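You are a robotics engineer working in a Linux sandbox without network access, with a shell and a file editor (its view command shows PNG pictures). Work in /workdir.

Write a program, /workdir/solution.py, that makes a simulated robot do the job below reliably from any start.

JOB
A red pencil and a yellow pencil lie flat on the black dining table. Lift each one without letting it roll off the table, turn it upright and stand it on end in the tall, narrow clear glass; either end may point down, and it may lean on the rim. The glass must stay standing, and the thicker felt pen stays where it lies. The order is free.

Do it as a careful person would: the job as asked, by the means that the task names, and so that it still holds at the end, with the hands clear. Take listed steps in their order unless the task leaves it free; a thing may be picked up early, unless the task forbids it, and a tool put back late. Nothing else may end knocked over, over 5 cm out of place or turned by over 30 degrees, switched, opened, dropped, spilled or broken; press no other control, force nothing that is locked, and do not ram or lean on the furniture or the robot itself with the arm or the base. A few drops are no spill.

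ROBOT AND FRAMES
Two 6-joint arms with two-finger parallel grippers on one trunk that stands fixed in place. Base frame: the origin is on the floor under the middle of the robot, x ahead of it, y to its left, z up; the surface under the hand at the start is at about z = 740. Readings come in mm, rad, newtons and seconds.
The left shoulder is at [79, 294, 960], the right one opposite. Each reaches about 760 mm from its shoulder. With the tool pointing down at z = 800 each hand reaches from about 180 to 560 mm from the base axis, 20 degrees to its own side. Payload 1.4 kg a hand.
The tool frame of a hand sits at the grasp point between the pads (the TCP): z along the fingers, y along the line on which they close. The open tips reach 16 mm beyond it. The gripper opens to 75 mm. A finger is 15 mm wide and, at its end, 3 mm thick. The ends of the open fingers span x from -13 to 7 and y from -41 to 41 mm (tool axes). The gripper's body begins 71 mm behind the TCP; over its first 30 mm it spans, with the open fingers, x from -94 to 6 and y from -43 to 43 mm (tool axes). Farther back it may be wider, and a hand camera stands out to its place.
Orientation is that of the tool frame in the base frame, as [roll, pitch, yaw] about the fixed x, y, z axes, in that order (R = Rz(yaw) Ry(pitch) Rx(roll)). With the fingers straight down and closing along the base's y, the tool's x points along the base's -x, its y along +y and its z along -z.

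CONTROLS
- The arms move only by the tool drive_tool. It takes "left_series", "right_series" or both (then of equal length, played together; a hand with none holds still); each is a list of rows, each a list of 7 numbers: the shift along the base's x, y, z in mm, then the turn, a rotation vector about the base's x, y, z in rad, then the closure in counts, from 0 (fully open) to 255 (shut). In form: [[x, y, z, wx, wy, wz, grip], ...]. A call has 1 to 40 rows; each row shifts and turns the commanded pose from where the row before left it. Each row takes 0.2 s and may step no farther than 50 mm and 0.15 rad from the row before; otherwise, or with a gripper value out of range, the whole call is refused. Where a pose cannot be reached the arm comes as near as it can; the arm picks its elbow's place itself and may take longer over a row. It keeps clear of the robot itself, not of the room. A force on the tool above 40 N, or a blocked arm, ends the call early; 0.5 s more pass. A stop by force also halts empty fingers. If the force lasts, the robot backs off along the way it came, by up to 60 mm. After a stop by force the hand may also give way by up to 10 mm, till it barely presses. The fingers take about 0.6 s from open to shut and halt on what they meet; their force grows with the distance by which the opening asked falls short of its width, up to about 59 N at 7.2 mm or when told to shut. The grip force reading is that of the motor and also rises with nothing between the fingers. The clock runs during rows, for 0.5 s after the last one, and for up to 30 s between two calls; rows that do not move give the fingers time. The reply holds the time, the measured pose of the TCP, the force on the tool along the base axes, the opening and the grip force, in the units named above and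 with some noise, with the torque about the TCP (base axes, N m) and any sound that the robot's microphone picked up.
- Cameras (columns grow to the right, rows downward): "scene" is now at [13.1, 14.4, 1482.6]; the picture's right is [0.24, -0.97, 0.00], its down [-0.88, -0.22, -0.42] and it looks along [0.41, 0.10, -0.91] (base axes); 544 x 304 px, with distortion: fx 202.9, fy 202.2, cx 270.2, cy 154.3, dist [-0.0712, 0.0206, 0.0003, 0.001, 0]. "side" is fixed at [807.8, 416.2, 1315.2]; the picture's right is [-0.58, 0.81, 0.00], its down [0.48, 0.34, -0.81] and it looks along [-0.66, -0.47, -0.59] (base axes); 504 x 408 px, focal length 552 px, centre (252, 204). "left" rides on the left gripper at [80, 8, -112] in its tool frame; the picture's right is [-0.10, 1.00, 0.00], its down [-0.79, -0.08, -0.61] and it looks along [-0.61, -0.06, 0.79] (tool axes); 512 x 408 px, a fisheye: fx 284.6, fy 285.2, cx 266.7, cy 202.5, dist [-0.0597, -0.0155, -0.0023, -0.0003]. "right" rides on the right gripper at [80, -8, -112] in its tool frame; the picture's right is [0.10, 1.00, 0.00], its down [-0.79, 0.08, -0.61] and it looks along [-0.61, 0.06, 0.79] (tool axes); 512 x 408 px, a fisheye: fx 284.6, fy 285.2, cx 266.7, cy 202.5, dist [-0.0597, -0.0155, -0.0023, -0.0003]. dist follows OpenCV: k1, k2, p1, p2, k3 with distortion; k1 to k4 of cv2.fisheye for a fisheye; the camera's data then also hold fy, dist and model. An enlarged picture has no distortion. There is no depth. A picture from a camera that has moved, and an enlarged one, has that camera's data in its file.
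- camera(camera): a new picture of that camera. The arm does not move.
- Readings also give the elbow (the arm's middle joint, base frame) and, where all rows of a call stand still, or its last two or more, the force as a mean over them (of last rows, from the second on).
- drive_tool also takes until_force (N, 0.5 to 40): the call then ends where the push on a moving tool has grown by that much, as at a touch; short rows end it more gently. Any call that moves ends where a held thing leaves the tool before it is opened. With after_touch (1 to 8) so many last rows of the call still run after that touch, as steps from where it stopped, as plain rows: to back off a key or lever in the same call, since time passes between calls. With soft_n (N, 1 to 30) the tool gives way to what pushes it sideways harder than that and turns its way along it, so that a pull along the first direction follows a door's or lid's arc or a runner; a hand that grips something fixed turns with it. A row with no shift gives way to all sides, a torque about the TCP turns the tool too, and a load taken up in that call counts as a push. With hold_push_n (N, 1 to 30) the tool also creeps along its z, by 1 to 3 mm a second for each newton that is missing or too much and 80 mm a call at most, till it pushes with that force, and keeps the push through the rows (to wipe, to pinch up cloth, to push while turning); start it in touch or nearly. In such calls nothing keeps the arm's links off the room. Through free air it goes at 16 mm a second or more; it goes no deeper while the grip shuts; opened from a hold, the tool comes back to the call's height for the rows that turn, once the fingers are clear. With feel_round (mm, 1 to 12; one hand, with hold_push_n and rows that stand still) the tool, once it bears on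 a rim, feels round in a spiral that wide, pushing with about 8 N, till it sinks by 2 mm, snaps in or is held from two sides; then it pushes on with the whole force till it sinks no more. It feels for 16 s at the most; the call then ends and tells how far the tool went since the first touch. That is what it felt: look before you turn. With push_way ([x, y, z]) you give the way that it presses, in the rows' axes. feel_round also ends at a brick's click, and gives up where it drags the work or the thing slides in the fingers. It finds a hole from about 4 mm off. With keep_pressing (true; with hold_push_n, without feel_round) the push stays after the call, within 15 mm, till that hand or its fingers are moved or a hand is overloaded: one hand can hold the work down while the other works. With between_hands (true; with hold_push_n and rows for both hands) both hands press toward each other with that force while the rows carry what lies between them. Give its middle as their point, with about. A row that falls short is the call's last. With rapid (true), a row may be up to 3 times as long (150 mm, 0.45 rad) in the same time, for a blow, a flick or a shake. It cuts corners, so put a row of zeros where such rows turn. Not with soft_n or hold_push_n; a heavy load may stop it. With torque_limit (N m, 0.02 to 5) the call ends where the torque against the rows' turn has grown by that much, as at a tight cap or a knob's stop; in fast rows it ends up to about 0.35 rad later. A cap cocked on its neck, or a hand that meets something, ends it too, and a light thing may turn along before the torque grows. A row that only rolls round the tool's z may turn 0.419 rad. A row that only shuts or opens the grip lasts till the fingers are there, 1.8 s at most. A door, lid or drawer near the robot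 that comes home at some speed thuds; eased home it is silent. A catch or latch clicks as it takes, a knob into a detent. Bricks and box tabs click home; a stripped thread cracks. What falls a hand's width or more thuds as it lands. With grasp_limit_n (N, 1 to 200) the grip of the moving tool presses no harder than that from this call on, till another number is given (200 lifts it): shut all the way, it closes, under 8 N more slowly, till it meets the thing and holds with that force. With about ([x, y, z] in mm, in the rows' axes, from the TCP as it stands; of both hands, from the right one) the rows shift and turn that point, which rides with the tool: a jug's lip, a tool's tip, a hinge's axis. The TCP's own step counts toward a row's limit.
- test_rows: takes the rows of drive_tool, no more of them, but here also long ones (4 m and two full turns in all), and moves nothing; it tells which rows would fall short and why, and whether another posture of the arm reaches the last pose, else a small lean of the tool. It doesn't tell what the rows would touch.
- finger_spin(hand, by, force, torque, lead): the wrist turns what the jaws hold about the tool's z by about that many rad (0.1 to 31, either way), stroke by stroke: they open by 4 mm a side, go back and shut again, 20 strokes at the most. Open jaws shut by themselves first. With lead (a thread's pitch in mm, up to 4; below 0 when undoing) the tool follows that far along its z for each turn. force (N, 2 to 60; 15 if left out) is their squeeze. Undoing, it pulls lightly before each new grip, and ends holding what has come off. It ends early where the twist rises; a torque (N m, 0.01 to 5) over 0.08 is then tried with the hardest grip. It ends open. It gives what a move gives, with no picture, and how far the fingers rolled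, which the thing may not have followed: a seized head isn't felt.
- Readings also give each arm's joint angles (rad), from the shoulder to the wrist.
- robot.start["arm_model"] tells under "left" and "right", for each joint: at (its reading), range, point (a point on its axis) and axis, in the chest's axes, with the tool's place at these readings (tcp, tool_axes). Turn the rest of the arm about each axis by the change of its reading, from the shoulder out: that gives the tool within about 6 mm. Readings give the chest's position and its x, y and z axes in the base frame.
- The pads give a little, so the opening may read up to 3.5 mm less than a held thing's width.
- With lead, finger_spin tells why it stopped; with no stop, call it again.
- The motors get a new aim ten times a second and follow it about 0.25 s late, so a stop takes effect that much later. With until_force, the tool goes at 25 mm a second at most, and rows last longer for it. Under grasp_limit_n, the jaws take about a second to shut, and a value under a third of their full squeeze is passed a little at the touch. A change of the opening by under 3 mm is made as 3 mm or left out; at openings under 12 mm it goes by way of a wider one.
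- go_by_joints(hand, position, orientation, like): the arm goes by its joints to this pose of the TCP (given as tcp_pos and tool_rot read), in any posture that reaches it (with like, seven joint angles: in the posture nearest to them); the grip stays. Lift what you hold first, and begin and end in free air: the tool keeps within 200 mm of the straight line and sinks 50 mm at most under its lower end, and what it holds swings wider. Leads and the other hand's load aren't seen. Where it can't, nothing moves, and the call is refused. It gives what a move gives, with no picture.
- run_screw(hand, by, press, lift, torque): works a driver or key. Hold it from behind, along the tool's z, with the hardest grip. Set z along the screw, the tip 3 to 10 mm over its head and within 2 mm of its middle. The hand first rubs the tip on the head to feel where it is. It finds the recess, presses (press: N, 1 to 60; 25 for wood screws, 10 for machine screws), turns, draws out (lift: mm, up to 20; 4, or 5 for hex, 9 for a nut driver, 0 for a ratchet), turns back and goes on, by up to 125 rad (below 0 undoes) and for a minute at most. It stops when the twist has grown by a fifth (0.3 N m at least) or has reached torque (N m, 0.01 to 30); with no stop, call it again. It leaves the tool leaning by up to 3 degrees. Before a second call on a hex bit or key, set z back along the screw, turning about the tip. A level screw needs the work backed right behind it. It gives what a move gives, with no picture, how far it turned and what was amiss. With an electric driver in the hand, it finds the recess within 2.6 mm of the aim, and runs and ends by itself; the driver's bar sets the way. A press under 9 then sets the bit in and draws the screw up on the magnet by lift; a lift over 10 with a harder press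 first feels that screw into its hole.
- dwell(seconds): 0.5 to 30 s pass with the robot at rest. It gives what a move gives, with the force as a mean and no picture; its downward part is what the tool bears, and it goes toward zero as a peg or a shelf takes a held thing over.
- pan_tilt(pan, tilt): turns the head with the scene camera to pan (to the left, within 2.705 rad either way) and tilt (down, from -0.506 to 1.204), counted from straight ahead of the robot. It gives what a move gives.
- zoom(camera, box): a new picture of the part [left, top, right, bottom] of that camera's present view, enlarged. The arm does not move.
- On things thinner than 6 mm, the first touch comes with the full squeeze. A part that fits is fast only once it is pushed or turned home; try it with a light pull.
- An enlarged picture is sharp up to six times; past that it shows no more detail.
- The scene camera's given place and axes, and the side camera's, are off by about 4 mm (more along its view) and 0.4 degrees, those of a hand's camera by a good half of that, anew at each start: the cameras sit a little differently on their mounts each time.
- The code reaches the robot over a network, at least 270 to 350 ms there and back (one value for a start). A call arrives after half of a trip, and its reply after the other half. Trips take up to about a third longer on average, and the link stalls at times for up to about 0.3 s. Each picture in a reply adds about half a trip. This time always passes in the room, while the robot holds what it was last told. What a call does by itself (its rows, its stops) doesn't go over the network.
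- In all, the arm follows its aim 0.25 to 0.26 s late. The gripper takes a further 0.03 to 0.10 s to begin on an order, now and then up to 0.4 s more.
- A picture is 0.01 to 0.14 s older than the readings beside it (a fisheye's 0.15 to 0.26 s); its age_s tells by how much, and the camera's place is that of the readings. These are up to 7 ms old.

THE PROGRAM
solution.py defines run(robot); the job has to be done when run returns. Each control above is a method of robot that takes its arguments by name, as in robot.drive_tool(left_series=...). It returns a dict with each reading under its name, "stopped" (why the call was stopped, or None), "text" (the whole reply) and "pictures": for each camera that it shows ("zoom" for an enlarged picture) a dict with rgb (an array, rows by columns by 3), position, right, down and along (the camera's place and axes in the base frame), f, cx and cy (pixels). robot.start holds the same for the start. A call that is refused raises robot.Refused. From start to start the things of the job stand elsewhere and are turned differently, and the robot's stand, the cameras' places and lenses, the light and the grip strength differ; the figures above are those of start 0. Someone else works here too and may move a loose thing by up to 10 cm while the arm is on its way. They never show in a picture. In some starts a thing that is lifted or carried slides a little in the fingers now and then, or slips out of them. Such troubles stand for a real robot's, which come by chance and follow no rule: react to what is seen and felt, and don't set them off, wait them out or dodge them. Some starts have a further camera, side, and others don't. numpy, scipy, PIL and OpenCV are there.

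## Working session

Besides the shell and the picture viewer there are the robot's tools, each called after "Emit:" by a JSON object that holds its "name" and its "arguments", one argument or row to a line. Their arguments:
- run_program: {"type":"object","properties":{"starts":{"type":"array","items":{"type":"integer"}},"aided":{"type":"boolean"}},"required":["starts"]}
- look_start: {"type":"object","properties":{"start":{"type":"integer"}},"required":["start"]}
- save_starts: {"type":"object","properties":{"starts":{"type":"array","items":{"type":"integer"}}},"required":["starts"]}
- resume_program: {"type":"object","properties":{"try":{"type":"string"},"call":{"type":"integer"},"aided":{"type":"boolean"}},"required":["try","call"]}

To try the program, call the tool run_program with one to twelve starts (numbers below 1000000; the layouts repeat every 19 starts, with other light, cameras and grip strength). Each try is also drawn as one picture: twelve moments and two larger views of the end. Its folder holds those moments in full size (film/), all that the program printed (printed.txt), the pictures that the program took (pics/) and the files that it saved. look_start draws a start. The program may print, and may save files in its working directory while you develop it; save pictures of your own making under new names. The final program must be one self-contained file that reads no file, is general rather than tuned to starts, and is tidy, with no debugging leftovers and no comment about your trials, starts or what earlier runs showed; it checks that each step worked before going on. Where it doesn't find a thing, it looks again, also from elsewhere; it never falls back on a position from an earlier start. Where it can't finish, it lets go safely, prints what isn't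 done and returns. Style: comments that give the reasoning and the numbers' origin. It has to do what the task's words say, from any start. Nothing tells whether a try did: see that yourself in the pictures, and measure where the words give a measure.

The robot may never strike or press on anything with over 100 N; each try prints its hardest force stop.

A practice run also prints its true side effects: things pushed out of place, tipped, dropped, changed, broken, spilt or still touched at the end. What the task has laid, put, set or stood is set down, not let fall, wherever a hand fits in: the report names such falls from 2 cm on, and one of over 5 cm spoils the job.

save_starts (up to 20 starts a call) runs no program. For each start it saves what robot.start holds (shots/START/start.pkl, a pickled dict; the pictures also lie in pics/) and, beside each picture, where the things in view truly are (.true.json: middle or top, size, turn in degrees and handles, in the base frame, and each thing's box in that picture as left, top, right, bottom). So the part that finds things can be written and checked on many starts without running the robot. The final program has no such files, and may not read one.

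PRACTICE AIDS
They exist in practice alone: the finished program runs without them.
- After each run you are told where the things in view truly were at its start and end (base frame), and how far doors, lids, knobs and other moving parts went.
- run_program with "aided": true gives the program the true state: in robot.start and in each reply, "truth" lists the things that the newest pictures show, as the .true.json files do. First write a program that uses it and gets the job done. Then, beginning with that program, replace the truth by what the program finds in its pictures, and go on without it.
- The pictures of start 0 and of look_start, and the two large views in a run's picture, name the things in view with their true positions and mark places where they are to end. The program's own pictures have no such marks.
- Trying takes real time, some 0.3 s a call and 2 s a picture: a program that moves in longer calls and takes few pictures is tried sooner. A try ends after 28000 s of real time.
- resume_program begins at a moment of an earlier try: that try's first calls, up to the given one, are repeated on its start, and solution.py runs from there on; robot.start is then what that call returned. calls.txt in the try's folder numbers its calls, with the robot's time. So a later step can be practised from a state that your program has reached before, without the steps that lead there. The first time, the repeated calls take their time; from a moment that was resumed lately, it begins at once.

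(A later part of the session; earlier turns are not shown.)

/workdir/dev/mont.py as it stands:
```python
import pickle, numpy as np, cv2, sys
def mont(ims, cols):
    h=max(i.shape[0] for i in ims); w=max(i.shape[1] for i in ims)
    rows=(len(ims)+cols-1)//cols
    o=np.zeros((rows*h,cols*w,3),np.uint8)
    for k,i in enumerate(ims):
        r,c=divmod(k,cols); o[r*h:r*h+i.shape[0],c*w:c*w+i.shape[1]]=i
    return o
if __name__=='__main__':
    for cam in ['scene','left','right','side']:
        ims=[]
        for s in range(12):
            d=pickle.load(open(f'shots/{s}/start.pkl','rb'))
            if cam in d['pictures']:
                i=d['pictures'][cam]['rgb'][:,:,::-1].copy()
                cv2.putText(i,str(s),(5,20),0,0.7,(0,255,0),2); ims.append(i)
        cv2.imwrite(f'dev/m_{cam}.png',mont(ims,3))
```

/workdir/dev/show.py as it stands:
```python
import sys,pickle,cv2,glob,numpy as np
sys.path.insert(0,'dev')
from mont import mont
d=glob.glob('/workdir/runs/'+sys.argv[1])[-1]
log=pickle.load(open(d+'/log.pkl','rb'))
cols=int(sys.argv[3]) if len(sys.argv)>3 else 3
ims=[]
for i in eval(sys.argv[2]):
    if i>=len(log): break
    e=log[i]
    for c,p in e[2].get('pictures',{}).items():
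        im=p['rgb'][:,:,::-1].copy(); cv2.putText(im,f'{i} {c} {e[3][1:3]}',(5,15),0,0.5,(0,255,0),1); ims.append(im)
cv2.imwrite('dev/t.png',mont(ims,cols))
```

View /workdir/runs/018_start180/film.png

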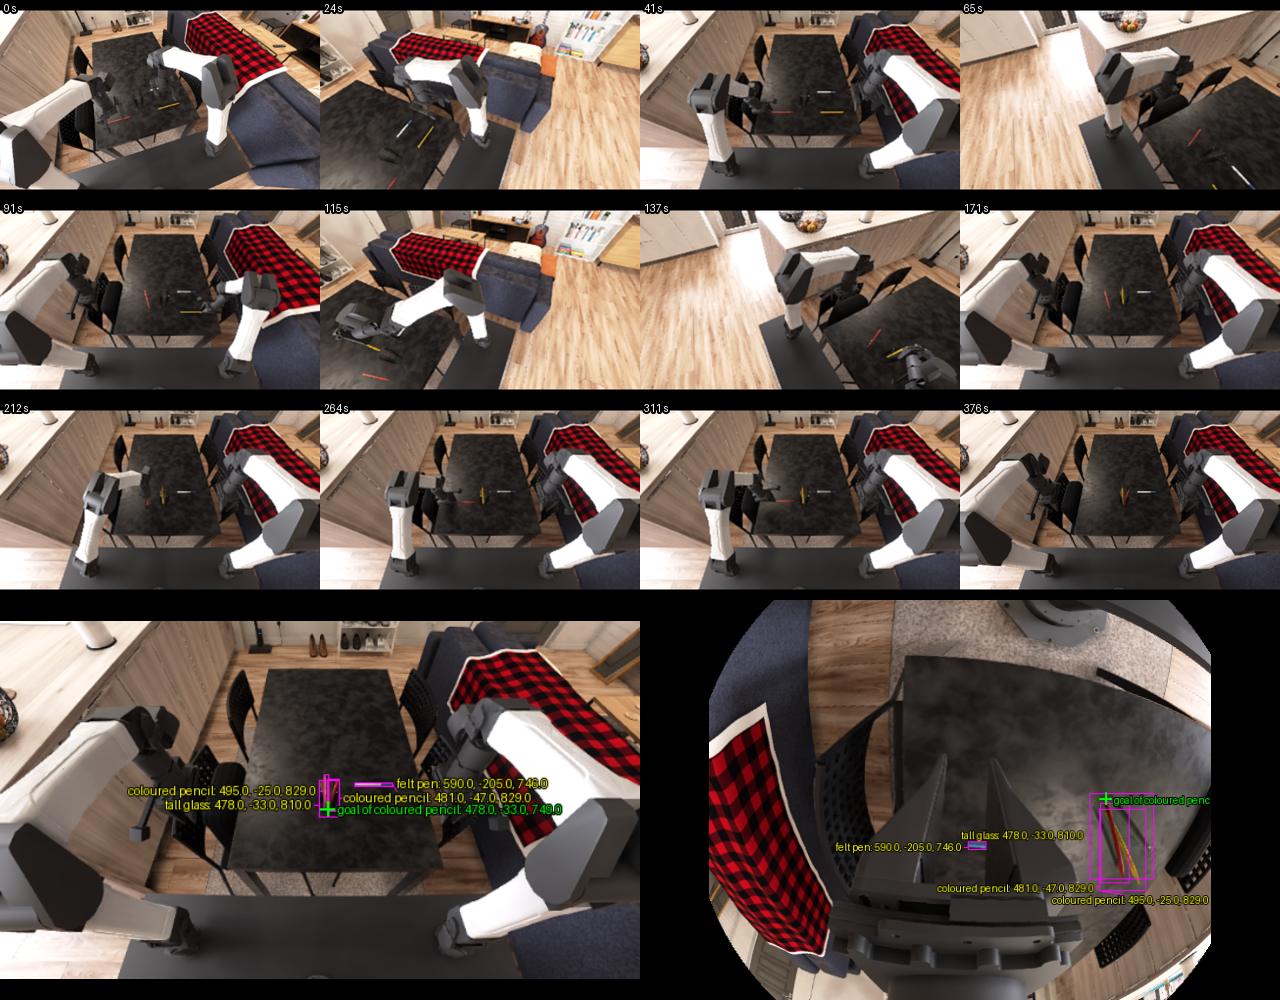

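```bash
cd /workdir && python dev/show.py '018_start180' "[235,240,246,248,261,263]" 2
```

```text
(no output)
```

View /workdir/dev/t.png

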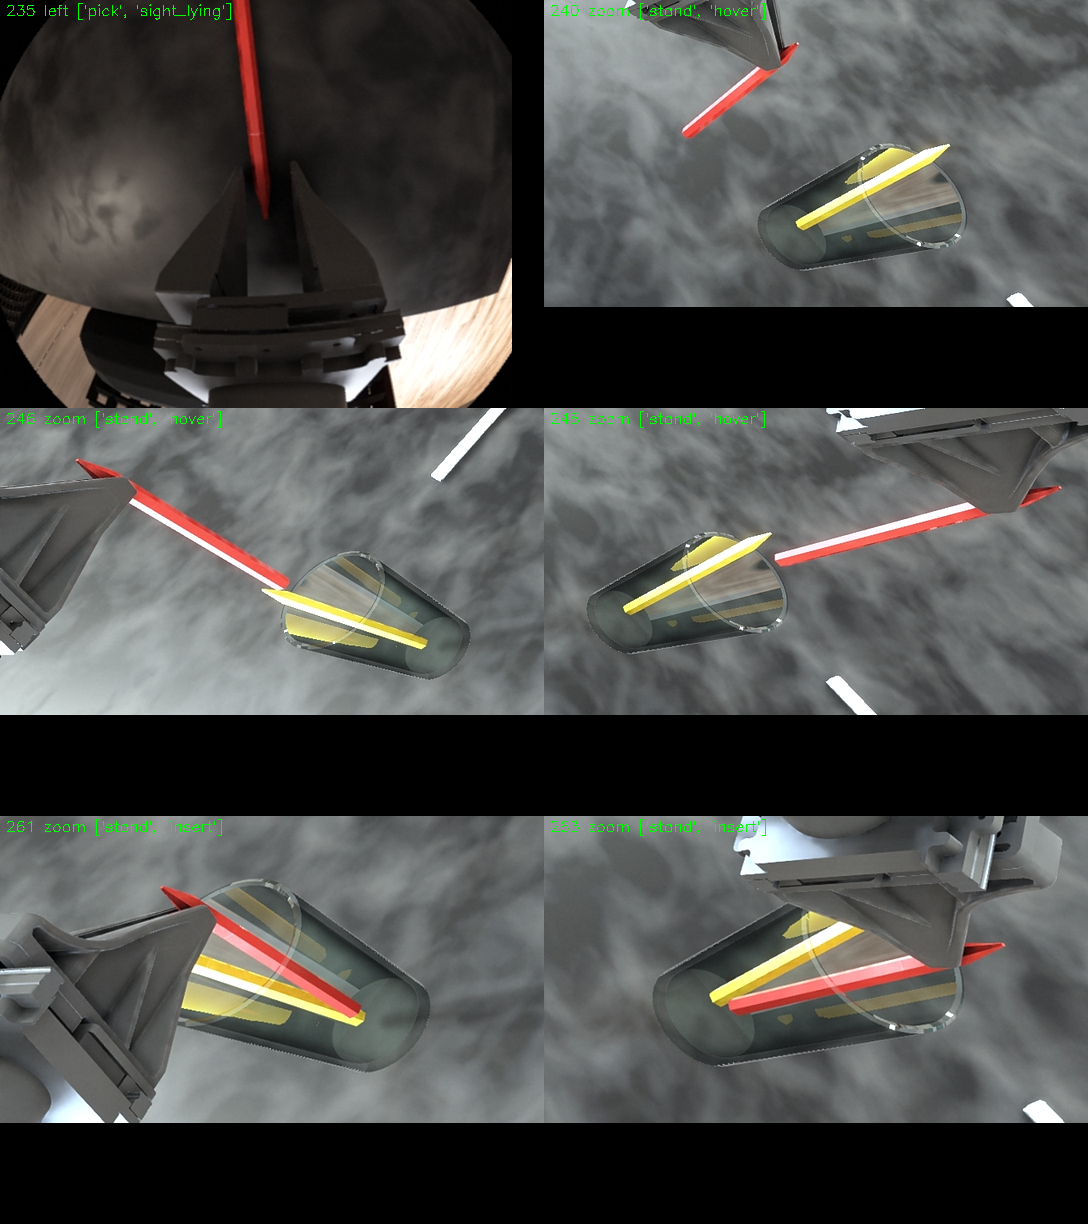

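Emit:
{"name": "run_program", "arguments": {
  "starts": [184,185,186,187,188,189,190,191,192,193,194,195],
  "aided": true
}}

```text
start 184: the program ran to its end; ended at 199 s after 130 calls; force stops 0; side effects: none; picture: runs/019_start184/film.png
truly, at the start (base frame, mm): coloured pencil middle [420.0, 165.0, 744.0], turned -90.0 degrees; tall glass top [562.0, 19.0, 749.0], turned -176.0 degrees; coloured pencil middle [420.0, -175.0, 744.0], turned -90.0 degrees; felt pen middle [590.0, -155.0, 746.0], turned -90.0 degrees; tall glass middle [562.0, 19.0, 810.0], turned -176.0 degrees
truly, at the end (base frame, mm): coloured pencil middle [572.0, 14.0, 827.0], turned 178.0 degrees; tall glass top [562.0, 19.0, 749.0], turned -177.0 degrees; coloured pencil middle [577.0, 27.0, 829.0], turned -147.0 degrees; felt pen middle [590.0, -155.0, 746.0], turned -90.0 degrees; tall glass middle [562.0, 19.0, 810.0], turned -177.0 degrees
Both pencils stand in the glass.

start 185: the program ran to its end; ended at 229 s after 140 calls; force stops 0; side effects: none; picture: runs/019_start185/film.png
truly, at the start (base frame, mm): coloured pencil middle [420.0, 165.0, 744.0], turned -90.0 degrees; tall glass top [432.0, 21.0, 749.0], turned -177.0 degrees; coloured pencil middle [420.0, -175.0, 744.0], turned -90.0 degrees; tall glass middle [432.0, 21.0, 810.0], turned -177.0 degrees; felt pen middle [590.0, -155.0, 746.0], turned -90.0 degrees; backpack middle [550.0, 389.0, 622.0]
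truly, at the end (base frame, mm): coloured pencil middle [448.0, 15.0, 829.0], turned 156.0 degrees; tall glass top [432.0, 21.0, 749.0], turned -177.0 degrees; coloured pencil middle [437.0, 38.0, 829.0], turned 55.0 degrees; tall glass middle [432.0, 21.0, 810.0], turned -177.0 degrees; felt pen middle [590.0, -155.0, 746.0], turned -90.0 degrees
Both pencils stand in the glass.

start 186: the program ran to its end; ended at 200 s after 129 calls; force stops 0; side effects: none; picture: runs/019_start186/film.png
truly, at the start (base frame, mm): coloured pencil middle [470.0, 165.0, 744.0], turned -90.0 degrees; tall glass top [540.0, -5.0, 749.0], turned -90.0 degrees; coloured pencil middle [470.0, -175.0, 744.0], turned -90.0 degrees; tall glass middle [540.0, -5.0, 810.0], turned -90.0 degrees; felt pen middle [640.0, -155.0, 746.0], turned -90.0 degrees
truly, at the end (base frame, mm): coloured pencil middle [554.0, -15.0, 829.0], turned 142.0 degrees; tall glass top [540.0, -5.0, 749.0], turned -89.0 degrees; coloured pencil middle [550.0, -4.0, 827.0], turned 1.0 degrees; tall glass middle [540.0, -5.0, 810.0], turned -89.0 degrees; felt pen middle [640.0, -155.0, 746.0], turned -90.0 degrees
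Both pencils stand in the glass.

start 187: the program ran to its end; ended at 209 s after 128 calls; force stops 0; side effects: none; picture: runs/019_start187/film.png
truly, at the start (base frame, mm): coloured pencil middle [420.0, 165.0, 744.0], turned -90.0 degrees; tall glass top [490.0, -5.0, 749.0], turned -90.0 degrees; coloured pencil middle [420.0, -175.0, 744.0], turned -90.0 degrees; tall glass middle [490.0, -5.0, 810.0], turned -90.0 degrees; felt pen middle [590.0, -155.0, 746.0], turned -90.0 degrees
truly, at the end (base frame, mm): coloured pencil middle [505.0, -13.0, 829.0], turned 151.0 degrees; tall glass top [490.0, -5.0, 749.0], turned -90.0 degrees; coloured pencil middle [498.0, 4.0, 828.0], turned 28.0 degrees; tall glass middle [490.0, -5.0, 810.0], turned -90.0 degrees; felt pen middle [590.0, -155.0, 746.0], turned -90.0 degrees
Both pencils stand in the glass.

start 188: the program ran to its end; ended at 205 s after 130 calls; force stops 0; side effects: none; picture: runs/019_start188/film.png
truly, at the start (base frame, mm): coloured pencil middle [470.0, 165.0, 744.0], turned -90.0 degrees; tall glass top [540.0, -5.0, 749.0], turned -90.0 degrees; coloured pencil middle [470.0, -175.0, 744.0], turned -90.0 degrees; tall glass middle [540.0, -5.0, 810.0], turned -90.0 degrees; felt pen middle [640.0, -155.0, 746.0], turned -90.0 degrees; backpack middle [600.0, 389.0, 622.0]
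truly, at the end (base frame, mm): coloured pencil middle [556.0, -11.0, 829.0], turned 161.0 degrees; tall glass top [540.0, -5.0, 749.0], turned -90.0 degrees; coloured pencil middle [552.0, -1.0, 828.0], turned -3.0 degrees; tall glass middle [540.0, -5.0, 810.0], turned -90.0 degrees; felt pen middle [640.0, -155.0, 746.0], turned -90.0 degrees
Both pencils stand in the glass.

start 189: the program ran to its end; ended at 213 s after 130 calls; force stops 0; side effects: none; picture: runs/019_start189/film.png
truly, at the start (base frame, mm): coloured pencil middle [420.0, 165.0, 744.0], turned -90.0 degrees; tall glass top [490.0, -5.0, 749.0], turned -90.0 degrees; coloured pencil middle [420.0, -175.0, 744.0], turned -90.0 degrees; tall glass middle [490.0, -5.0, 810.0], turned -90.0 degrees; felt pen middle [590.0, -155.0, 746.0], turned -90.0 degrees
truly, at the end (base frame, mm): coloured pencil middle [507.0, -13.0, 829.0], turned 161.0 degrees; tall glass top [490.0, -5.0, 749.0], turned -90.0 degrees; coloured pencil middle [495.0, 9.0, 828.0], turned 45.0 degrees; tall glass middle [490.0, -5.0, 810.0], turned -90.0 degrees; felt pen middle [590.0, -155.0, 746.0], turned -90.0 degrees
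Both pencils stand in the glass.

start 190: the program ran to its end; ended at 300 s after 188 calls; force stops 0; side effects: none; picture: runs/019_start190/film.png
truly, at the start (base frame, mm): coloured pencil middle [370.0, 215.0, 744.0], turned -90.0 degrees; tall glass top [411.0, 73.0, 749.0], turned 2.0 degrees; coloured pencil middle [370.0, -125.0, 744.0], turned -90.0 degrees; tall glass middle [411.0, 73.0, 810.0], turned 2.0 degrees; felt pen middle [540.0, -105.0, 746.0], turned -90.0 degrees; backpack middle [500.0, 439.0, 622.0]
truly, at the end (base frame, mm): coloured pencil middle [427.0, 68.0, 829.0], turned 161.0 degrees; tall glass top [411.0, 73.0, 749.0], turned 2.0 degrees; coloured pencil middle [415.0, 83.0, 828.0], turned 53.0 degrees; tall glass middle [411.0, 73.0, 810.0], turned 2.0 degrees; felt pen middle [540.0, -105.0, 746.0], turned -90.0 degrees
yellow pencil: it is no longer where it was
yellow pencil: it has turned in the fingers
Both pencils stand in the glass.

start 191: the program ran to its end; ended at 226 s after 152 calls; force stops 0; side effects: none; picture: runs/019_start191/film.png
truly, at the start (base frame, mm): coloured pencil middle [470.0, 115.0, 744.0], turned -90.0 degrees; tall glass top [513.0, -31.0, 749.0], turned -174.0 degrees; coloured pencil middle [470.0, -225.0, 744.0], turned -90.0 degrees; tall glass middle [513.0, -31.0, 810.0], turned -174.0 degrees; felt pen middle [640.0, -205.0, 746.0], turned -90.0 degrees; backpack middle [600.0, 339.0, 622.0]
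truly, at the end (base frame, mm): coloured pencil middle [529.0, -40.0, 829.0], turned 153.0 degrees; tall glass top [513.0, -31.0, 749.0], turned -174.0 degrees; coloured pencil middle [519.0, -19.0, 828.0], turned 46.0 degrees; tall glass middle [513.0, -31.0, 810.0], turned -174.0 degrees; felt pen middle [640.0, -205.0, 746.0], turned -90.0 degrees
Both pencils stand in the glass.

start 192: the program ran to its end; ended at 356 s after 226 calls; force stops 0; side effects: none; picture: runs/019_start192/film.png
truly, at the start (base frame, mm): coloured pencil middle [420.0, 165.0, 744.0], turned -90.0 degrees; tall glass top [488.0, 17.0, 749.0], turned 88.0 degrees; coloured pencil middle [420.0, -175.0, 744.0], turned -90.0 degrees; tall glass middle [488.0, 17.0, 810.0], turned 88.0 degrees; felt pen middle [590.0, -155.0, 746.0], turned -90.0 degrees; backpack middle [550.0, 389.0, 622.0]
truly, at the end (base frame, mm): coloured pencil middle [494.0, 3.0, 828.0], turned -42.0 degrees; tall glass top [488.0, 17.0, 749.0], turned 88.0 degrees; coloured pencil middle [505.0, 23.0, 829.0], turned 18.0 degrees; tall glass middle [488.0, 17.0, 810.0], turned 88.0 degrees; felt pen middle [590.0, -155.0, 746.0], turned -90.0 degrees
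red pencil: stopped in row 5 (left hand): the held thing left the tool
red pencil: stopped in row 5 (left hand): the held thing left the tool
Both pencils stand in the glass.

start 193: the program ran to its end; ended at 346 s after 222 calls; force stops 0; side effects: none; picture: runs/019_start193/film.png
truly, at the start (base frame, mm): coloured pencil middle [470.0, 115.0, 744.0], turned -90.0 degrees; tall glass top [493.0, -31.0, 749.0], turned 5.0 degrees; coloured pencil middle [470.0, -225.0, 744.0], turned -90.0 degrees; tall glass middle [493.0, -31.0, 810.0], turned 5.0 degrees; felt pen middle [640.0, -205.0, 746.0], turned -90.0 degrees; backpack middle [600.0, 339.0, 622.0]
truly, at the end (base frame, mm): coloured pencil middle [500.0, -40.0, 827.0], turned 136.0 degrees; tall glass top [493.0, -31.0, 749.0], turned 5.0 degrees; coloured pencil middle [510.0, -24.0, 829.0], turned 34.0 degrees; tall glass middle [493.0, -31.0, 810.0], turned 5.0 degrees; felt pen middle [640.0, -205.0, 746.0], turned -90.0 degrees
red pencil: it is no longer where it was
yellow pencil: stopped in row 6 (right hand): the held thing left the tool
Both pencils stand in the glass.

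start 194: the program ran to its end; ended at 206 s after 132 calls; force stops 0; side effects: none; picture: runs/019_start194/film.png
truly, at the start (base frame, mm): coloured pencil middle [420.0, 115.0, 744.0], turned -90.0 degrees; tall glass top [409.0, -28.0, 749.0], turned -93.0 degrees; coloured pencil middle [420.0, -225.0, 744.0], turned -90.0 degrees; tall glass middle [409.0, -28.0, 810.0], turned -93.0 degrees; felt pen middle [590.0, -205.0, 746.0], turned -90.0 degrees
truly, at the end (base frame, mm): coloured pencil middle [426.0, -35.0, 829.0], turned 150.0 degrees; tall glass top [409.0, -28.0, 749.0], turned -93.0 degrees; coloured pencil middle [416.0, -17.0, 828.0], turned 45.0 degrees; tall glass middle [409.0, -28.0, 810.0], turned -93.0 degrees; felt pen middle [590.0, -205.0, 746.0], turned -90.0 degrees
Both pencils stand in the glass.

start 195: the program ran to its end; ended at 232 s after 153 calls; force stops 0; side effects: none; picture: runs/019_start195/film.png
truly, at the start (base frame, mm): coloured pencil middle [370.0, 115.0, 744.0], turned -90.0 degrees; tall glass top [446.0, -27.0, 749.0], turned 89.0 degrees; coloured pencil middle [370.0, -225.0, 744.0], turned -90.0 degrees; felt pen middle [540.0, -205.0, 746.0], turned -90.0 degrees; tall glass middle [446.0, -27.0, 810.0], turned 89.0 degrees
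truly, at the end (base frame, mm): coloured pencil middle [462.0, -33.0, 829.0], turned 162.0 degrees; tall glass top [446.0, -27.0, 749.0], turned 89.0 degrees; coloured pencil middle [458.0, -23.0, 828.0], turned -4.0 degrees; felt pen middle [540.0, -205.0, 746.0], turned -90.0 degrees; tall glass middle [446.0, -27.0, 810.0], turned 89.0 degrees; backpack middle [500.0, 339.0, 622.0]
Both pencils stand in the glass.
```

```bash
cd /workdir && python dev/tr.py '019_start191' 20 275 30 | grep -v 'take_stock.look\|park' | cut -c1-150 | sed -n 1,200p | grep -v "steer\|stand" | head -70; python dev/tr.py '019_start192' 20 275 30 | grep 'sight_lying\|g255.*stopped\|pick.play\|on_table' | cut -c1-150
```

```text
21 zoom take_stock.overviews [470 115 744]y-90t0 [ 470 -225  744]y-90t0
22 zoom take_stock.on_table [470 115 744]y-90t0 [ 470 -225  744]y-90t0
23 zoom take_stock.on_table [470 115 744]y-90t0 [ 470 -225  744]y-90t0
24 test choose_grasp.in_reach.reaches every row is in reach
25 driv pick.play l n17 g170 p[470.6 187.2 831.5] lag[0.7 4.1 4.5] w24.8 F[0.4 0.1 1.1] 
26 came pick.sight_lying [470 115 744]y-90t0 [ 470 -225  744]y-90t0
28 came pick.sight_lying [470 115 744]y-90t0 [ 470 -225  744]y-90t0
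30 driv pick.touch_table.play l n2 g170 p[475.7 180.9 769.2] lag[3.1 4.  5.3] w24.8 F[-0.8  0.2  2. ] 
31 driv pick.touch_table.play l n2 g170 p[475.9 180.1 766.3] lag[3.3 3.2 5.4] w24.8 F[-0.2  0.2  1.5] 
32 driv pick.touch_table.play l n2 g170 p[476.  180.3 762.9] lag[3.4 3.4 5. ] w24.8 F[0.3 1.2 2.3] 
33 driv pick.touch_table.play l n2 g170 p[475.9 180.1 760.4] lag[3.3 3.2 5.5] w24.8 F[-1.9 -0.2  2. ] 
34 driv pick.touch_table.play l n2 g170 p[475.9 180.2 757.4] lag[3.3 3.3 5.5] w24.8 F[0.8 0.1 2. ] 
35 driv pick.touch_table.play l n2 g170 p[476.  180.2 757.1] lag[3.4 3.3 8.2] w24.8 F[-0.1  1.8  3.7] 
36 driv pick.touch_table.play l n2 g170 p[476.  180.2 756.9] lag[ 3.4  3.3 11. ] w24.8 F[-0.7  0.4  4.2] 
37 driv pick.touch_table.play l n1 g170 p[476.  180.2 757.1] lag[3.4 3.3 8.2] w24.8 F[-0.9  0.7  3.4] 
38 came pick.sight_lying [470 115 744]y-90t0 [ 470 -225  744]y-90t0
39 driv pick.play l n8 g170 p[470.8 180.3 790.5] lag[1.7 0.7 5.5] w24.8 F[ 0.1 -1.   0.9] 
41 driv pick.touch_table.play l n2 g170 p[470.  179.1 766.8] lag[2.5 0.2 6.3] w24.8 F[-0.5 -0.2  1.8] 
42 driv pick.touch_table.play l n2 g170 p[469.7 178.8 763.6] lag[ 2.2 -0.1  6.1] w24.8 F[-0.3  1.3  1.7] 
43 driv pick.touch_table.play l n2 g170 p[469.2 178.9 760.8] lag[ 1.7 -0.   6.3] w24.8 F[-2.   0.2  2.8] 
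44 driv pick.touch_table.play l n2 g170 p[469.5 178.9 757.6] lag[ 2.  -0.   6.1] w24.8 F[ 0.5 -0.4  1.9] 
45 driv pick.touch_table.play l n2 g170 p[469.6 179.1 757.1] lag[2.1 0.2 8.6] w24.8 F[-1.5  0.   3.6] 
46 driv pick.touch_table.play l n2 g170 p[469.6 179.4 756.8] lag[ 2.1  0.5 11.3] w24.8 F[-2.8  0.9  4.3] 
47 driv pick.touch_table.play l n1 g170 p[469.6 179.4 757.2] lag[2.1 0.5 8.7] w24.8 F[-0.2  0.   2.1] 
48 came pick.sight_lying [470 115 744]y-90t0 [ 470 -225  744]y-90t0
49 driv pick.play l n5 g255 p[471.  178.7 757. ] lag[ 3.5 -0.2  8.5] w6.4 F[0.  0.5 2.8] 
50 driv pick.play l n6 g255 p[464.2 180.5 789.7] lag[-4.8  1.1 -7.3] w6.4 F[ 0.1  0.3 -2.6] 
51 driv pick.play l n31 g255 p[454.2  83.4 950.3] lag[-1.3 -0.1  2. ] w6.4 F[-1.1 -0.2  2.2] 
96 zoom take_stock.overviews [529 -40 829]y153t87 [ 470 -225  744]y-90t0
97 zoom take_stock.on_table [529 -40 829]y153t87 [ 470 -225  744]y-90t0
98 test choose_grasp.in_reach.reaches every row is in reach
99 driv pick.play r n17 g170 p[ 471.1 -283.8  831.7] lag[ 1.1 -0.2  4.7] w24.8 F[-1.3  1.   1.3] 
100 came pick.sight_lying [529 -40 829]y153t87 [ 470 -225  744]y-90t0
102 came pick.sight_lying [529 -40 829]y153t87 [ 470 -225  744]y-90t0
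104 driv pick.touch_table.play r n2 g170 p[ 468.7 -285.5  766.4] lag[0.8 0.9 3.7] w24.8 F[-0.1  0.1  1.8] 
105 driv pick.touch_table.play r n2 g170 p[ 468.1 -285.5  764.4] lag[0.2 0.9 4.7] w24.8 F[-1.3  0.9  1.7] 
106 driv pick.touch_table.play r n2 g170 p[ 467.9 -285.7  759.7] lag[0.  0.7 3. ] w24.8 F[-2.   0.2  1.8] 
107 driv pick.touch_table.play r n2 g170 p[ 469.  -286.1  758.1] lag[1.1 0.3 4.4] w24.8 F[0.1 0.3 1.8] 
108 driv pick.touch_table.play r n2 g170 p[ 468.6 -286.1  755.2] lag[0.7 0.3 4.5] w24.8 F[-0.7  0.1  0.4] 
109 driv pick.touch_table.play r n2 g170 p[ 468.7 -286.   754.5] lag[0.8 0.4 6.8] w24.8 F[-0.2  0.3  2.6] 
110 driv pick.touch_table.play r n2 g170 p[ 468.7 -286.   754.4] lag[0.8 0.4 9.7] w24.8 F[-2.1  0.   3.9] 
111 driv pick.touch_table.play r n1 g170 p[ 468.7 -286.   754.5] lag[0.8 0.4 6.8] w24.8 F[-0.9  1.6  3.3] 
112 came pick.sight_lying [529 -40 829]y153t87 [ 470 -225  744]y-90t0
113 driv pick.play r n5 g255 p[ 469.2 -285.1  754.1] lag[1.3 1.3 6.4] w6.4 F[-0.8 -0.3  1.7] 
114 driv pick.play r n6 g255 p[ 466.5 -285.4  790. ] lag[-3.8  0.6 -7. ] w6.4 F[-2.   0.  -1.2] 
115 driv pick.play r n31 g255 p[ 440.7 -138.3  944.5] lag[-1.2  0.3  3.2] w6.4 F[-0.5  0.4  3.1] 
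152 zoom take_stock.overviews [529 -40 829]y153t87 [519 -19 828]y46t78
22 zoom take_stock.on_table [420 165 744]y-90t0 [ 420 -175  744]y-90t0
23 zoom take_stock.on_table [420 165 744]y-90t0 [ 420 -175  744]y-90t0
25 driv pick.play l n17 g170 p[419.8 237.9 832.1] lag[0.4 1.5 5.1] w25.4 F[-0.6 -0.3  1. ] 
26 came pick.sight_lying [420 165 744]y-90t0 [ 420 -175  744]y-90t0
28 came pick.sight_lying [420 165 744]y-90t0 [ 420 -175  744]y-90t0
37 came pick.sight_lying [420 165 744]y-90t0 [ 420 -175  744]y-90t0
38 driv pick.play l n5 g255 p[424.2 229.7 758.3] lag[4.  2.8 7.1] w6.6 F[-1.4  0.7  3.9] 
39 driv pick.play l n5 g255 p[416.4 230.6 790.2] lag[-4.8  0.5 -6.8] w6.6 F[ 0.1  0.2 -1.9] 
40 driv pick.play l n31 g255 p[443.5 217.5 830. ] lag[  24.1   89.3 -118.9] w0.0 F[0.4 0.7 0.1] stopped in row 5 (left hand): the held thing left the 
51 zoom take_stock.on_table [420 171 744]y-97t60 [ 420 -175  744]y-90t0
52 zoom take_stock.on_table [420 171 744]y-97t60 [ 420 -175  744]y-90t0
54 driv pick.play r n17 g170 p[ 423.8 -234.   828.6] lag[ 2.4 -2.9  1.6] w25.0 F[-0.6 -0.2  2.1] 
55 came pick.sight_lying [420 171 744]y-97t60 [ 420 -175  744]y-90t0
57 came pick.sight_lying [420 171 744]y-97t60 [ 420 -175  744]y-90t0
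66 came pick.sight_lying [420 171 744]y-97t60 [ 420 -175  744]y-90t0
67 driv pick.play r n5 g255 p[ 420.7 -228.4  758.6] lag[3.  0.6 5.8] w6.6 F[-2.7  0.   5.1] 
68 driv pick.play r n5 g255 p[ 416.7 -228.2  789.8] lag[-2.7  0.3 -7.2] w6.6 F[-0.4 -1.5 -2.1] 
69 driv pick.play r n31 g255 p[402.3 -73.2 939.7] lag[1.2 1.7 2.4] w6.6 F[-0.6  0.5  1.9] 
105 zoom take_stock.on_table [420 171 744]y-97t60 [505  23 829]y18t83
111 driv pick.play l n16 g170 p[419.7 169.7 831.9] lag[1.1 1.  4.4] w25.0 F[-0.5  0.3  1.5] 
112 came pick.sight_lying [420 171 744]y-97t60 [505  23 829]y18t83
114 came pick.sight_lying [420 171 744]y-97t60 [505  23 829]y18t83
123 came pick.sight_lying [420 171 744]y-97t60 [505  23 829]y18t83
124 driv pick.play l n5 g255 p[419.2 157.8 756.7] lag[2.  0.1 5.6] w6.6 F[0.5 0.  2.9] 
125 driv pick.play l n5 g255 p[414.6 159.6 791.7] lag[-4.2  1.2 -5.8] w6.6 F[ 0.8  0.3 -2. ] 
126 driv pick.play l n3 g255 p[384.3 157.1 795.4] lag[ 0.3  1.6 -2.1] w6.6 F[ 4.5 -0.4 -1.3] 
146 zoom take_stock.on_table [384 168 744]y-89t60 [505  23 829]y18t83
148 driv pick.play l n17 g170 p[384.4 241.6 831.5] lag[1.6 2.  4.5] w24.6 F[0.5 0.3 2.2] 
149 came pick.sight_lying [384 168 744]y-89t60 [505  23 829]y18t83
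151 came pick.sight_lying [384 168 744]y-89t60 [505  23 829]y18t83
159 came pick.sight_lying [384 168 744]y-89t60 [505  23 829]y18t83
160 driv pick.play l n5 g255 p[385.3 233.3 758.2] lag[ 1.4 -0.1  4.7] w6.6 F[-3.1 -1.3  4.1] 
161 driv pick.play l n5 g255 p[382.1 233.9 793.7] lag[-2.5  1.  -3.3] w0.0 F[0.3 0.  0.3] stopped in row 5 (left hand): the held thing left the tool; 
172 zoom take_stock.on_table [380 170 744]y-89t120 [505  23 829]y18t83
174 driv pick.play l n20 g170 p[381.9 111.8 831.2] lag[ 1.1 -2.4  4.2] w25.0 F[0.  0.8 1.3] 
175 came pick.sight_lying [380 170 744]y-89t120 [505  23 829]y18t83
177 came pick.sight_lying [380 170 744]y-89t120 [505  23 829]y18t83
186 came pick.sight_lying [380 170 744]y-89t120 [505  23 829]y18t83
187 driv pick.play l n5 g255 p[374.6 108.2 756.6] lag[ 0.9 -0.7  7.4] w6.6 F[ 1.  -1.4  2.3] 
188 driv pick.play l n18 g255 p[377.4 108.1 939.1] lag[-0.1  0.6 -7.9] w6.6 F[-4.9  3.6 -4.2] 
189 driv pick.play l n21 g255 p[ 421.8  126.8 1071.4] lag[ 1.6 -1.4 -2. ] w6.6 F[ 2.7 -1.2  2.1] 
```

Emit:
{"name": "run_program", "arguments": {
  "starts": [196,197,198,199,200,201,202,203,204,205,206,207],
  "aided": true
}}

```text
start 196: the program ran to its end; ended at 240 s after 156 calls; force stops 0; side effects: none; picture: runs/020_start196/film.png
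truly, at the start (base frame, mm): coloured pencil middle [370.0, 215.0, 744.0], turned -90.0 degrees; tall glass top [420.0, 68.0, 749.0], turned -2.0 degrees; coloured pencil middle [370.0, -125.0, 744.0], turned -90.0 degrees; tall glass middle [420.0, 68.0, 810.0], turned -2.0 degrees; felt pen middle [540.0, -105.0, 746.0], turned -90.0 degrees; backpack middle [500.0, 439.0, 622.0]
truly, at the end (base frame, mm): coloured pencil middle [431.0, 61.0, 828.0], turned -9.0 degrees; tall glass top [420.0, 68.0, 749.0], turned -2.0 degrees; coloured pencil middle [436.0, 76.0, 829.0], turned 35.0 degrees; tall glass middle [420.0, 68.0, 810.0], turned -2.0 degrees; felt pen middle [540.0, -105.0, 746.0], turned -90.0 degrees
red pencil: it is no longer where it was
Both pencils stand in the glass.

start 197: the program ran to its end; ended at 222 s after 143 calls; force stops 0; side effects: none; picture: runs/020_start197/film.png
truly, at the start (base frame, mm): coloured pencil middle [420.0, 165.0, 744.0], turned -90.0 degrees; tall glass top [465.0, 24.0, 749.0], turned -179.0 degrees; coloured pencil middle [420.0, -175.0, 744.0], turned -90.0 degrees; tall glass middle [465.0, 24.0, 810.0], turned -179.0 degrees; felt pen middle [590.0, -155.0, 746.0], turned -90.0 degrees
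truly, at the end (base frame, mm): coloured pencil middle [481.0, 16.0, 829.0], turned 153.0 degrees; tall glass top [465.0, 24.0, 749.0], turned -179.0 degrees; coloured pencil middle [471.0, 35.0, 828.0], turned 46.0 degrees; tall glass middle [465.0, 24.0, 810.0], turned -179.0 degrees; felt pen middle [590.0, -155.0, 746.0], turned -90.0 degrees
Both pencils stand in the glass.

start 198: the program ran to its end; ended at 213 s after 132 calls; force stops 0; side effects: none; picture: runs/020_start198/film.png
truly, at the start (base frame, mm): coloured pencil middle [370.0, 165.0, 744.0], turned -90.0 degrees; tall glass top [444.0, 21.0, 749.0], turned 92.0 degrees; coloured pencil middle [370.0, -175.0, 744.0], turned -90.0 degrees; tall glass middle [444.0, 21.0, 810.0], turned 92.0 degrees; felt pen middle [540.0, -155.0, 746.0], turned -90.0 degrees
truly, at the end (base frame, mm): coloured pencil middle [461.0, 17.0, 829.0], turned 164.0 degrees; tall glass top [444.0, 21.0, 749.0], turned 92.0 degrees; coloured pencil middle [454.0, 32.0, 828.0], turned 22.0 degrees; tall glass middle [444.0, 21.0, 810.0], turned 92.0 degrees; felt pen middle [540.0, -155.0, 746.0], turned -90.0 degrees; backpack middle [500.0, 389.0, 622.0]
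Both pencils stand in the glass.

start 199: the program ran to its end; ended at 207 s after 131 calls; force stops 0; side effects: none; picture: runs/020_start199/film.png
truly, at the start (base frame, mm): coloured pencil middle [420.0, 115.0, 744.0], turned -90.0 degrees; tall glass top [478.0, -33.0, 749.0], turned 3.0 degrees; coloured pencil middle [420.0, -225.0, 744.0], turned -90.0 degrees; tall glass middle [478.0, -33.0, 810.0], turned 3.0 degrees; felt pen middle [590.0, -205.0, 746.0], turned -90.0 degrees
truly, at the end (base frame, mm): coloured pencil middle [494.0, -41.0, 829.0], turned 158.0 degrees; tall glass top [478.0, -33.0, 749.0], turned 3.0 degrees; coloured pencil middle [490.0, -31.0, 828.0], turned -7.0 degrees; tall glass middle [478.0, -33.0, 810.0], turned 3.0 degrees; felt pen middle [590.0, -205.0, 746.0], turned -90.0 degrees
Both pencils stand in the glass.

start 200: the program ran to its end; ended at 207 s after 129 calls; force stops 0; side effects: none; picture: runs/020_start200/film.png
truly, at the start (base frame, mm): coloured pencil middle [470.0, 165.0, 744.0], turned -90.0 degrees; tall glass top [512.0, 19.0, 749.0], turned -88.0 degrees; coloured pencil middle [470.0, -175.0, 744.0], turned -90.0 degrees; tall glass middle [512.0, 19.0, 810.0], turned -88.0 degrees; felt pen middle [640.0, -155.0, 746.0], turned -90.0 degrees
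truly, at the end (base frame, mm): coloured pencil middle [528.0, 10.0, 829.0], turned 145.0 degrees; tall glass top [512.0, 19.0, 749.0], turned -87.0 degrees; coloured pencil middle [522.0, 27.0, 828.0], turned 25.0 degrees; tall glass middle [512.0, 19.0, 810.0], turned -87.0 degrees; felt pen middle [640.0, -155.0, 746.0], turned -90.0 degrees
Both pencils stand in the glass.

start 201: the program ran to its end; ended at 242 s after 159 calls; force stops 0; side effects: none; picture: runs/020_start201/film.png
truly, at the start (base frame, mm): coloured pencil middle [420.0, 165.0, 744.0], turned -90.0 degrees; tall glass top [486.0, 18.0, 749.0], turned -89.0 degrees; coloured pencil middle [420.0, -175.0, 744.0], turned -90.0 degrees; tall glass middle [486.0, 18.0, 810.0], turned -89.0 degrees; felt pen middle [590.0, -155.0, 746.0], turned -90.0 degrees; backpack middle [550.0, 389.0, 622.0]
truly, at the end (base frame, mm): coloured pencil middle [497.0, 13.0, 828.0], turned 4.0 degrees; tall glass top [486.0, 18.0, 749.0], turned -89.0 degrees; coloured pencil middle [502.0, 21.0, 829.0], turned 7.0 degrees; tall glass middle [486.0, 18.0, 810.0], turned -89.0 degrees; felt pen middle [590.0, -155.0, 746.0], turned -90.0 degrees
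red pencil: it is no longer where it was
Both pencils stand in the glass.

start 202: the program ran to its end; ended at 255 s after 156 calls; force stops 0; side effects: none; picture: runs/020_start202/film.png
truly, at the start (base frame, mm): coloured pencil middle [420.0, 215.0, 744.0], turned -90.0 degrees; tall glass top [567.0, 72.0, 749.0], turned -89.0 degrees; coloured pencil middle [420.0, -125.0, 744.0], turned -90.0 degrees; tall glass middle [567.0, 72.0, 810.0], turned -89.0 degrees; felt pen middle [590.0, -105.0, 746.0], turned -90.0 degrees
truly, at the end (base frame, mm): coloured pencil middle [577.0, 64.0, 827.0], turned 156.0 degrees; tall glass top [567.0, 72.0, 749.0], turned -90.0 degrees; coloured pencil middle [583.0, 81.0, 829.0], turned -148.0 degrees; tall glass middle [567.0, 72.0, 810.0], turned -90.0 degrees; felt pen middle [590.0, -105.0, 746.0], turned -90.0 degrees
red pencil: stopped in row 5 (left hand): the held thing left the tool
Both pencils stand in the glass.

start 203: the program ran to its end; ended at 295 s after 184 calls; force stops 0; side effects: none; picture: runs/020_start203/film.png
truly, at the start (base frame, mm): coloured pencil middle [420.0, 165.0, 744.0], turned -90.0 degrees; tall glass top [562.0, 19.0, 749.0], turned -176.0 degrees; coloured pencil middle [420.0, -175.0, 744.0], turned -90.0 degrees; tall glass middle [562.0, 19.0, 810.0], turned -176.0 degrees; felt pen middle [590.0, -155.0, 746.0], turned -90.0 degrees
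truly, at the end (base frame, mm): coloured pencil middle [569.0, 10.0, 828.0], turned -30.0 degrees; tall glass top [562.0, 19.0, 749.0], turned -177.0 degrees; coloured pencil middle [578.0, 27.0, 829.0], turned -146.0 degrees; felt pen middle [590.0, -155.0, 746.0], turned -90.0 degrees; tall glass middle [562.0, 19.0, 810.0], turned -177.0 degrees
yellow pencil: stopped in row 5 (right hand): the held thing left the tool
red pencil: stopped in row 5 (left hand): the held thing left the tool
Both pencils stand in the glass.

start 204: the program ran to its end; ended at 217 s after 140 calls; force stops 0; side effects: none; picture: runs/020_start204/film.png
truly, at the start (base frame, mm): coloured pencil middle [420.0, 165.0, 744.0], turned -90.0 degrees; tall glass top [432.0, 21.0, 749.0], turned -177.0 degrees; coloured pencil middle [420.0, -175.0, 744.0], turned -90.0 degrees; tall glass middle [432.0, 21.0, 810.0], turned -177.0 degrees; felt pen middle [590.0, -155.0, 746.0], turned -90.0 degrees; backpack middle [550.0, 389.0, 622.0]
truly, at the end (base frame, mm): coloured pencil middle [448.0, 14.0, 829.0], turned 151.0 degrees; tall glass top [432.0, 21.0, 749.0], turned -177.0 degrees; coloured pencil middle [433.0, 35.0, 828.0], turned 52.0 degrees; tall glass middle [432.0, 21.0, 810.0], turned -177.0 degrees; felt pen middle [590.0, -155.0, 746.0], turned -90.0 degrees
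Both pencils stand in the glass.

start 205: the program ran to its end; ended at 426 s after 265 calls; force stops 0; side effects: none; picture: runs/020_start205/film.png
truly, at the start (base frame, mm): coloured pencil middle [470.0, 165.0, 744.0], turned -90.0 degrees; tall glass top [540.0, -5.0, 749.0], turned -90.0 degrees; coloured pencil middle [470.0, -175.0, 744.0], turned -90.0 degrees; tall glass middle [540.0, -5.0, 810.0], turned -90.0 degrees; felt pen middle [640.0, -155.0, 746.0], turned -90.0 degrees
truly, at the end (base frame, mm): coloured pencil middle [557.0, -13.0, 829.0], turned 160.0 degrees; tall glass top [540.0, -5.0, 749.0], turned -90.0 degrees; coloured pencil middle [547.0, 10.0, 828.0], turned -141.0 degrees; tall glass middle [540.0, -5.0, 810.0], turned -90.0 degrees; felt pen middle [640.0, -155.0, 746.0], turned -90.0 degrees
red pencil: it is no longer where it was
yellow pencil: stopped in row 10 (right hand): the held thing left the tool
yellow pencil: stopped in row 8 (right hand): the held thing left the tool
yellow pencil: stopped in row 11 (right hand): the held thing left the tool
Both pencils stand in the glass.

start 206: the program ran to its end; ended at 225 s after 144 calls; force stops 0; side effects: none; picture: runs/020_start206/film.png
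truly, at the start (base frame, mm): coloured pencil middle [420.0, 165.0, 744.0], turned -90.0 degrees; tall glass top [490.0, -5.0, 749.0], turned -90.0 degrees; coloured pencil middle [420.0, -175.0, 744.0], turned -90.0 degrees; tall glass middle [490.0, -5.0, 810.0], turned -90.0 degrees; felt pen middle [590.0, -155.0, 746.0], turned -90.0 degrees; backpack middle [550.0, 389.0, 622.0]
truly, at the end (base frame, mm): coloured pencil middle [502.0, -17.0, 829.0], turned 126.0 degrees; tall glass top [490.0, -5.0, 749.0], turned -89.0 degrees; coloured pencil middle [503.0, -3.0, 828.0], turned -16.0 degrees; tall glass middle [490.0, -5.0, 810.0], turned -89.0 degrees; felt pen middle [590.0, -155.0, 746.0], turned -90.0 degrees
Both pencils stand in the glass.

start 207: the program ran to its end; ended at 278 s after 175 calls; force stops 0; side effects: none; picture: runs/020_start207/film.png
truly, at the start (base frame, mm): coloured pencil middle [470.0, 165.0, 744.0], turned -90.0 degrees; tall glass top [540.0, -5.0, 749.0], turned -90.0 degrees; coloured pencil middle [470.0, -175.0, 744.0], turned -90.0 degrees; tall glass middle [540.0, -5.0, 810.0], turned -90.0 degrees
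truly, at the end (base frame, mm): coloured pencil middle [544.0, -21.0, 829.0], turned -46.0 degrees; tall glass top [540.0, -5.0, 749.0], turned -91.0 degrees; coloured pencil middle [558.0, -1.0, 829.0], turned 5.0 degrees; tall glass middle [540.0, -5.0, 810.0], turned -91.0 degrees; felt pen middle [640.0, -155.0, 746.0], turned -90.0 degrees
red pencil: it is no longer where it was
red pencil: stopped in row 6 (left hand): the held thing left the tool
Both pencils stand in the glass.
```

```bash
cd /workdir && python dev/tr.py '020_start205' 20 275 30 | grep 'sight_lying\|g255.*stopped\|pick.play\|on_table\|sight_held' | cut -c1-150
```

```text
22 zoom take_stock.on_table [470 165 744]y-90t0 [ 470 -175  744]y-90t0
23 zoom take_stock.on_table [470 165 744]y-90t0 [ 470 -175  744]y-90t0
25 driv pick.play l n17 g170 p[471.5 238.9 830.8] lag[3.7 2.3 3.8] w24.8 F[-1.   0.9  0.9] 
26 came pick.sight_lying [470 165 744]y-90t0 [ 470 -175  744]y-90t0
28 came pick.sight_lying [404 115 744]y-86t0 [ 470 -175  744]y-90t0
39 zoom take_stock.on_table [404 115 744]y-86t0 [ 470 -175  744]y-90t0
40 zoom take_stock.on_table [404 115 744]y-86t0 [ 470 -175  744]y-90t0
42 driv pick.play l n17 g170 p[398.7 188.8 831.2] lag[1.7 2.3 4.2] w24.8 F[ 0.8 -0.6  1.7] 
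43 came pick.sight_lying [404 115 744]y-86t0 [ 470 -175  744]y-90t0
45 came pick.sight_lying [404 115 744]y-86t0 [ 470 -175  744]y-90t0
52 came pick.sight_lying [404 115 744]y-86t0 [ 470 -175  744]y-90t0
53 driv pick.play l n5 g255 p[403.2 178.7 761.6] lag[4.6 0.4 5.3] w6.4 F[-1.7  0.6  3. ] 
54 driv pick.play l n5 g255 p[394.4 181.  792.4] lag[-4.3  0.9 -4.6] w6.4 F[ 0.7  0.4 -2. ] 
55 driv pick.play l n31 g255 p[468.9 108.9 945.5] lag[-5.6 -0.5 -4.2] w6.4 F[-3.3 -0.5  0.4] 
57 zoom stand.hover.sight_held [477 100 864]y150t87 [ 470 -175  744]y-90t0
59 zoom stand.hover.sight_held [477 100 864]y150t87 [ 470 -175  744]y-90t0
63 zoom stand.hover.sight_held [556  -6 981]y144t86 [ 470 -175  744]y-90t0
65 zoom stand.hover.sight_held [556  -6 981]y144t86 [ 470 -175  744]y-90t0
69 zoom stand.insert.sight_held [554 -11 933]y158t88 [ 470 -175  744]y-90t0
71 zoom stand.insert.sight_held [553 -11 933]y158t88 [ 470 -175  744]y-90t0
76 zoom stand.insert.sight_held [553 -11 858]y153t88 [ 470 -175  744]y-90t0
78 zoom stand.insert.sight_held [553 -11 858]y153t88 [ 470 -175  744]y-90t0
91 zoom take_stock.on_table [557 -13 829]y160t88 [ 470 -175  744]y-90t0
93 driv pick.play r n17 g170 p[ 471.7 -231.5  832. ] lag[ 2.2 -1.1  5. ] w25.2 F[ 0.  -1.   1.5] 
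94 came pick.sight_lying [557 -13 829]y160t88 [ 470 -175  744]y-90t0
96 came pick.sight_lying [557 -13 829]y160t88 [ 470 -175  744]y-90t0
104 came pick.sight_lying [557 -13 829]y160t88 [ 470 -175  744]y-90t0
105 driv pick.play r n8 g170 p[ 476.1 -238.3  791.1] lag[ 4.2 -1.4  6.1] w25.2 F[-0.2 -0.3  2.1] 
112 came pick.sight_lying [557 -13 829]y160t88 [ 470 -175  744]y-90t0
113 driv pick.play r n5 g255 p[ 471.5 -236.7  759.6] lag[ 3.8 -1.1  5.7] w6.4 F[-1.3 -0.3  1.8] 
114 driv pick.play r n5 g255 p[ 468.5 -236.6  789.6] lag[-2.7  0.2 -7.4] w6.4 F[ 0.7  0.5 -1.8] 
115 driv pick.play r n31 g255 p[ 504.4 -185.8  852.3] lag[ 30.9 -72.6 -87. ] w0.0 F[-1.1 -0.7 -0.7] stopped in row 10 (right hand): the held thing lef
126 zoom take_stock.on_table [557 -13 829]y160t88 [ 485 -173  744]y-52t60
130 driv pick.play r n22 g170 p[ 442.4 -114.7  833.4] lag[1.3 1.3 6.4] w24.8 F[0.4 0.4 3. ] 
131 came pick.sight_lying [557 -13 829]y160t88 [ 485 -173  744]y-52t60
133 came pick.sight_lying [557 -13 829]y160t88 [ 485 -173  744]y-52t60
141 came pick.sight_lying [557 -13 829]y160t88 [ 485 -173  744]y-52t60
142 driv pick.play r n8 g170 p[ 437.7 -109.2  791.2] lag[0.6 3.6 6.2] w24.8 F[-1.  -0.3  2.5] 
150 came pick.sight_lying [557 -13 829]y160t88 [ 485 -173  744]y-52t60
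151 driv pick.play r n5 g255 p[ 439.7 -112.3  757.7] lag[3.1 4.  6.9] w6.4 F[-2.2 -0.6  1.9] 
152 driv pick.play r n11 g255 p[ 434.  -116.5  828.5] lag[ -3.6  -3.2 -38.5] w0.0 F[ 0.3 -0.8  0.3] stopped in row 8 (right hand): the held thing left
163 zoom take_stock.on_table [557 -13 829]y160t88 [ 476 -174  744]y-52t60
167 driv pick.play r n22 g170 p[ 434.  -115.1  833.4] lag[1.1 0.7 6.4] w24.8 F[ 0.3 -1.   2. ] 
168 came pick.sight_lying [557 -13 829]y160t88 [ 476 -174  744]y-52t60
170 came pick.sight_lying [557 -13 829]y160t88 [ 476 -174  744]y-52t60
179 came pick.sight_lying [557 -13 829]y160t88 [ 476 -174  744]y-52t60
180 driv pick.play r n8 g170 p[ 432.5 -109.5  792.9] lag[3.3 3.  7.9] w24.8 F[0.2 0.6 1.4] 
188 came pick.sight_lying [557 -13 829]y160t88 [ 476 -174  744]y-52t60
189 driv pick.play r n5 g255 p[ 431.1 -110.8  757.6] lag[5.3 4.7 8.5] w6.4 F[-2.6 -1.8  3.2] 
190 driv pick.play r n11 g255 p[ 426.8 -113.9  859.9] lag[-1.8 -1.7 -7.1] w0.0 F[-0.4  0.   0. ] stopped in row 11 (right hand): the held thing left t
201 zoom take_stock.on_table [557 -13 829]y160t88 [ 443 -171  744]y-54t0
203 driv pick.play r n22 g170 p[ 401.  -110.6  831.3] lag[-0.5  1.7  4.3] w24.8 F[1.3 1.2 0.9] 
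204 came pick.sight_lying [557 -13 829]y160t88 [ 443 -171  744]y-54t0
206 came pick.sight_lying [557 -13 829]y160t88 [ 443 -171  744]y-54t0
215 came pick.sight_lying [557 -13 829]y160t88 [ 443 -171  744]y-54t0
216 driv pick.play r n8 g170 p[ 398.5 -105.8  790.7] lag[1.  3.3 5.7] w24.8 F[-1.4 -1.   1.9] 
225 came pick.sight_lying [557 -13 829]y160t88 [ 443 -171  744]y-54t0
226 driv pick.play r n5 g255 p[ 399.7 -108.5  757.3] lag[3.2 3.9 9. ] w6.8 F[-1.6 -1.7  4.5] 
227 driv pick.play r n6 g255 p[ 394.9 -113.   791.6] lag[-3.1 -2.9 -5.4] w6.8 F[ 0.6  0.3 -2.7] 
228 driv pick.play r n21 g255 p[ 472.7 -111.2  943.3] lag[-0.9  2.  -4.6] w6.8 F[ 3.4  0.4 -0.6] 
230 zoom stand.hover.sight_held [557 -13 829]y160t88 [484 -99 863]y-159t89
232 zoom stand.hover.sight_held [557 -13 829]y160t88 [484 -99 863]y-159t89
236 zoom stand.hover.sight_held [557 -13 829]y160t88 [ 538    4 1017]y-119t85
238 zoom stand.hover.sight_held [557 -13 829]y160t88 [ 538    4 1016]y-120t85
244 zoom stand.insert.sight_held [557 -13 829]y160t88 [539   5 934]y-126t86
246 zoom stand.insert.sight_held [557 -13 829]y160t88 [539   5 933]y-126t86
251 zoom stand.insert.sight_held [557 -13 829]y160t88 [540   4 858]y-119t86
253 zoom stand.insert.sight_held [557 -13 829]y160t88 [540   4 858]y-119t86
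```

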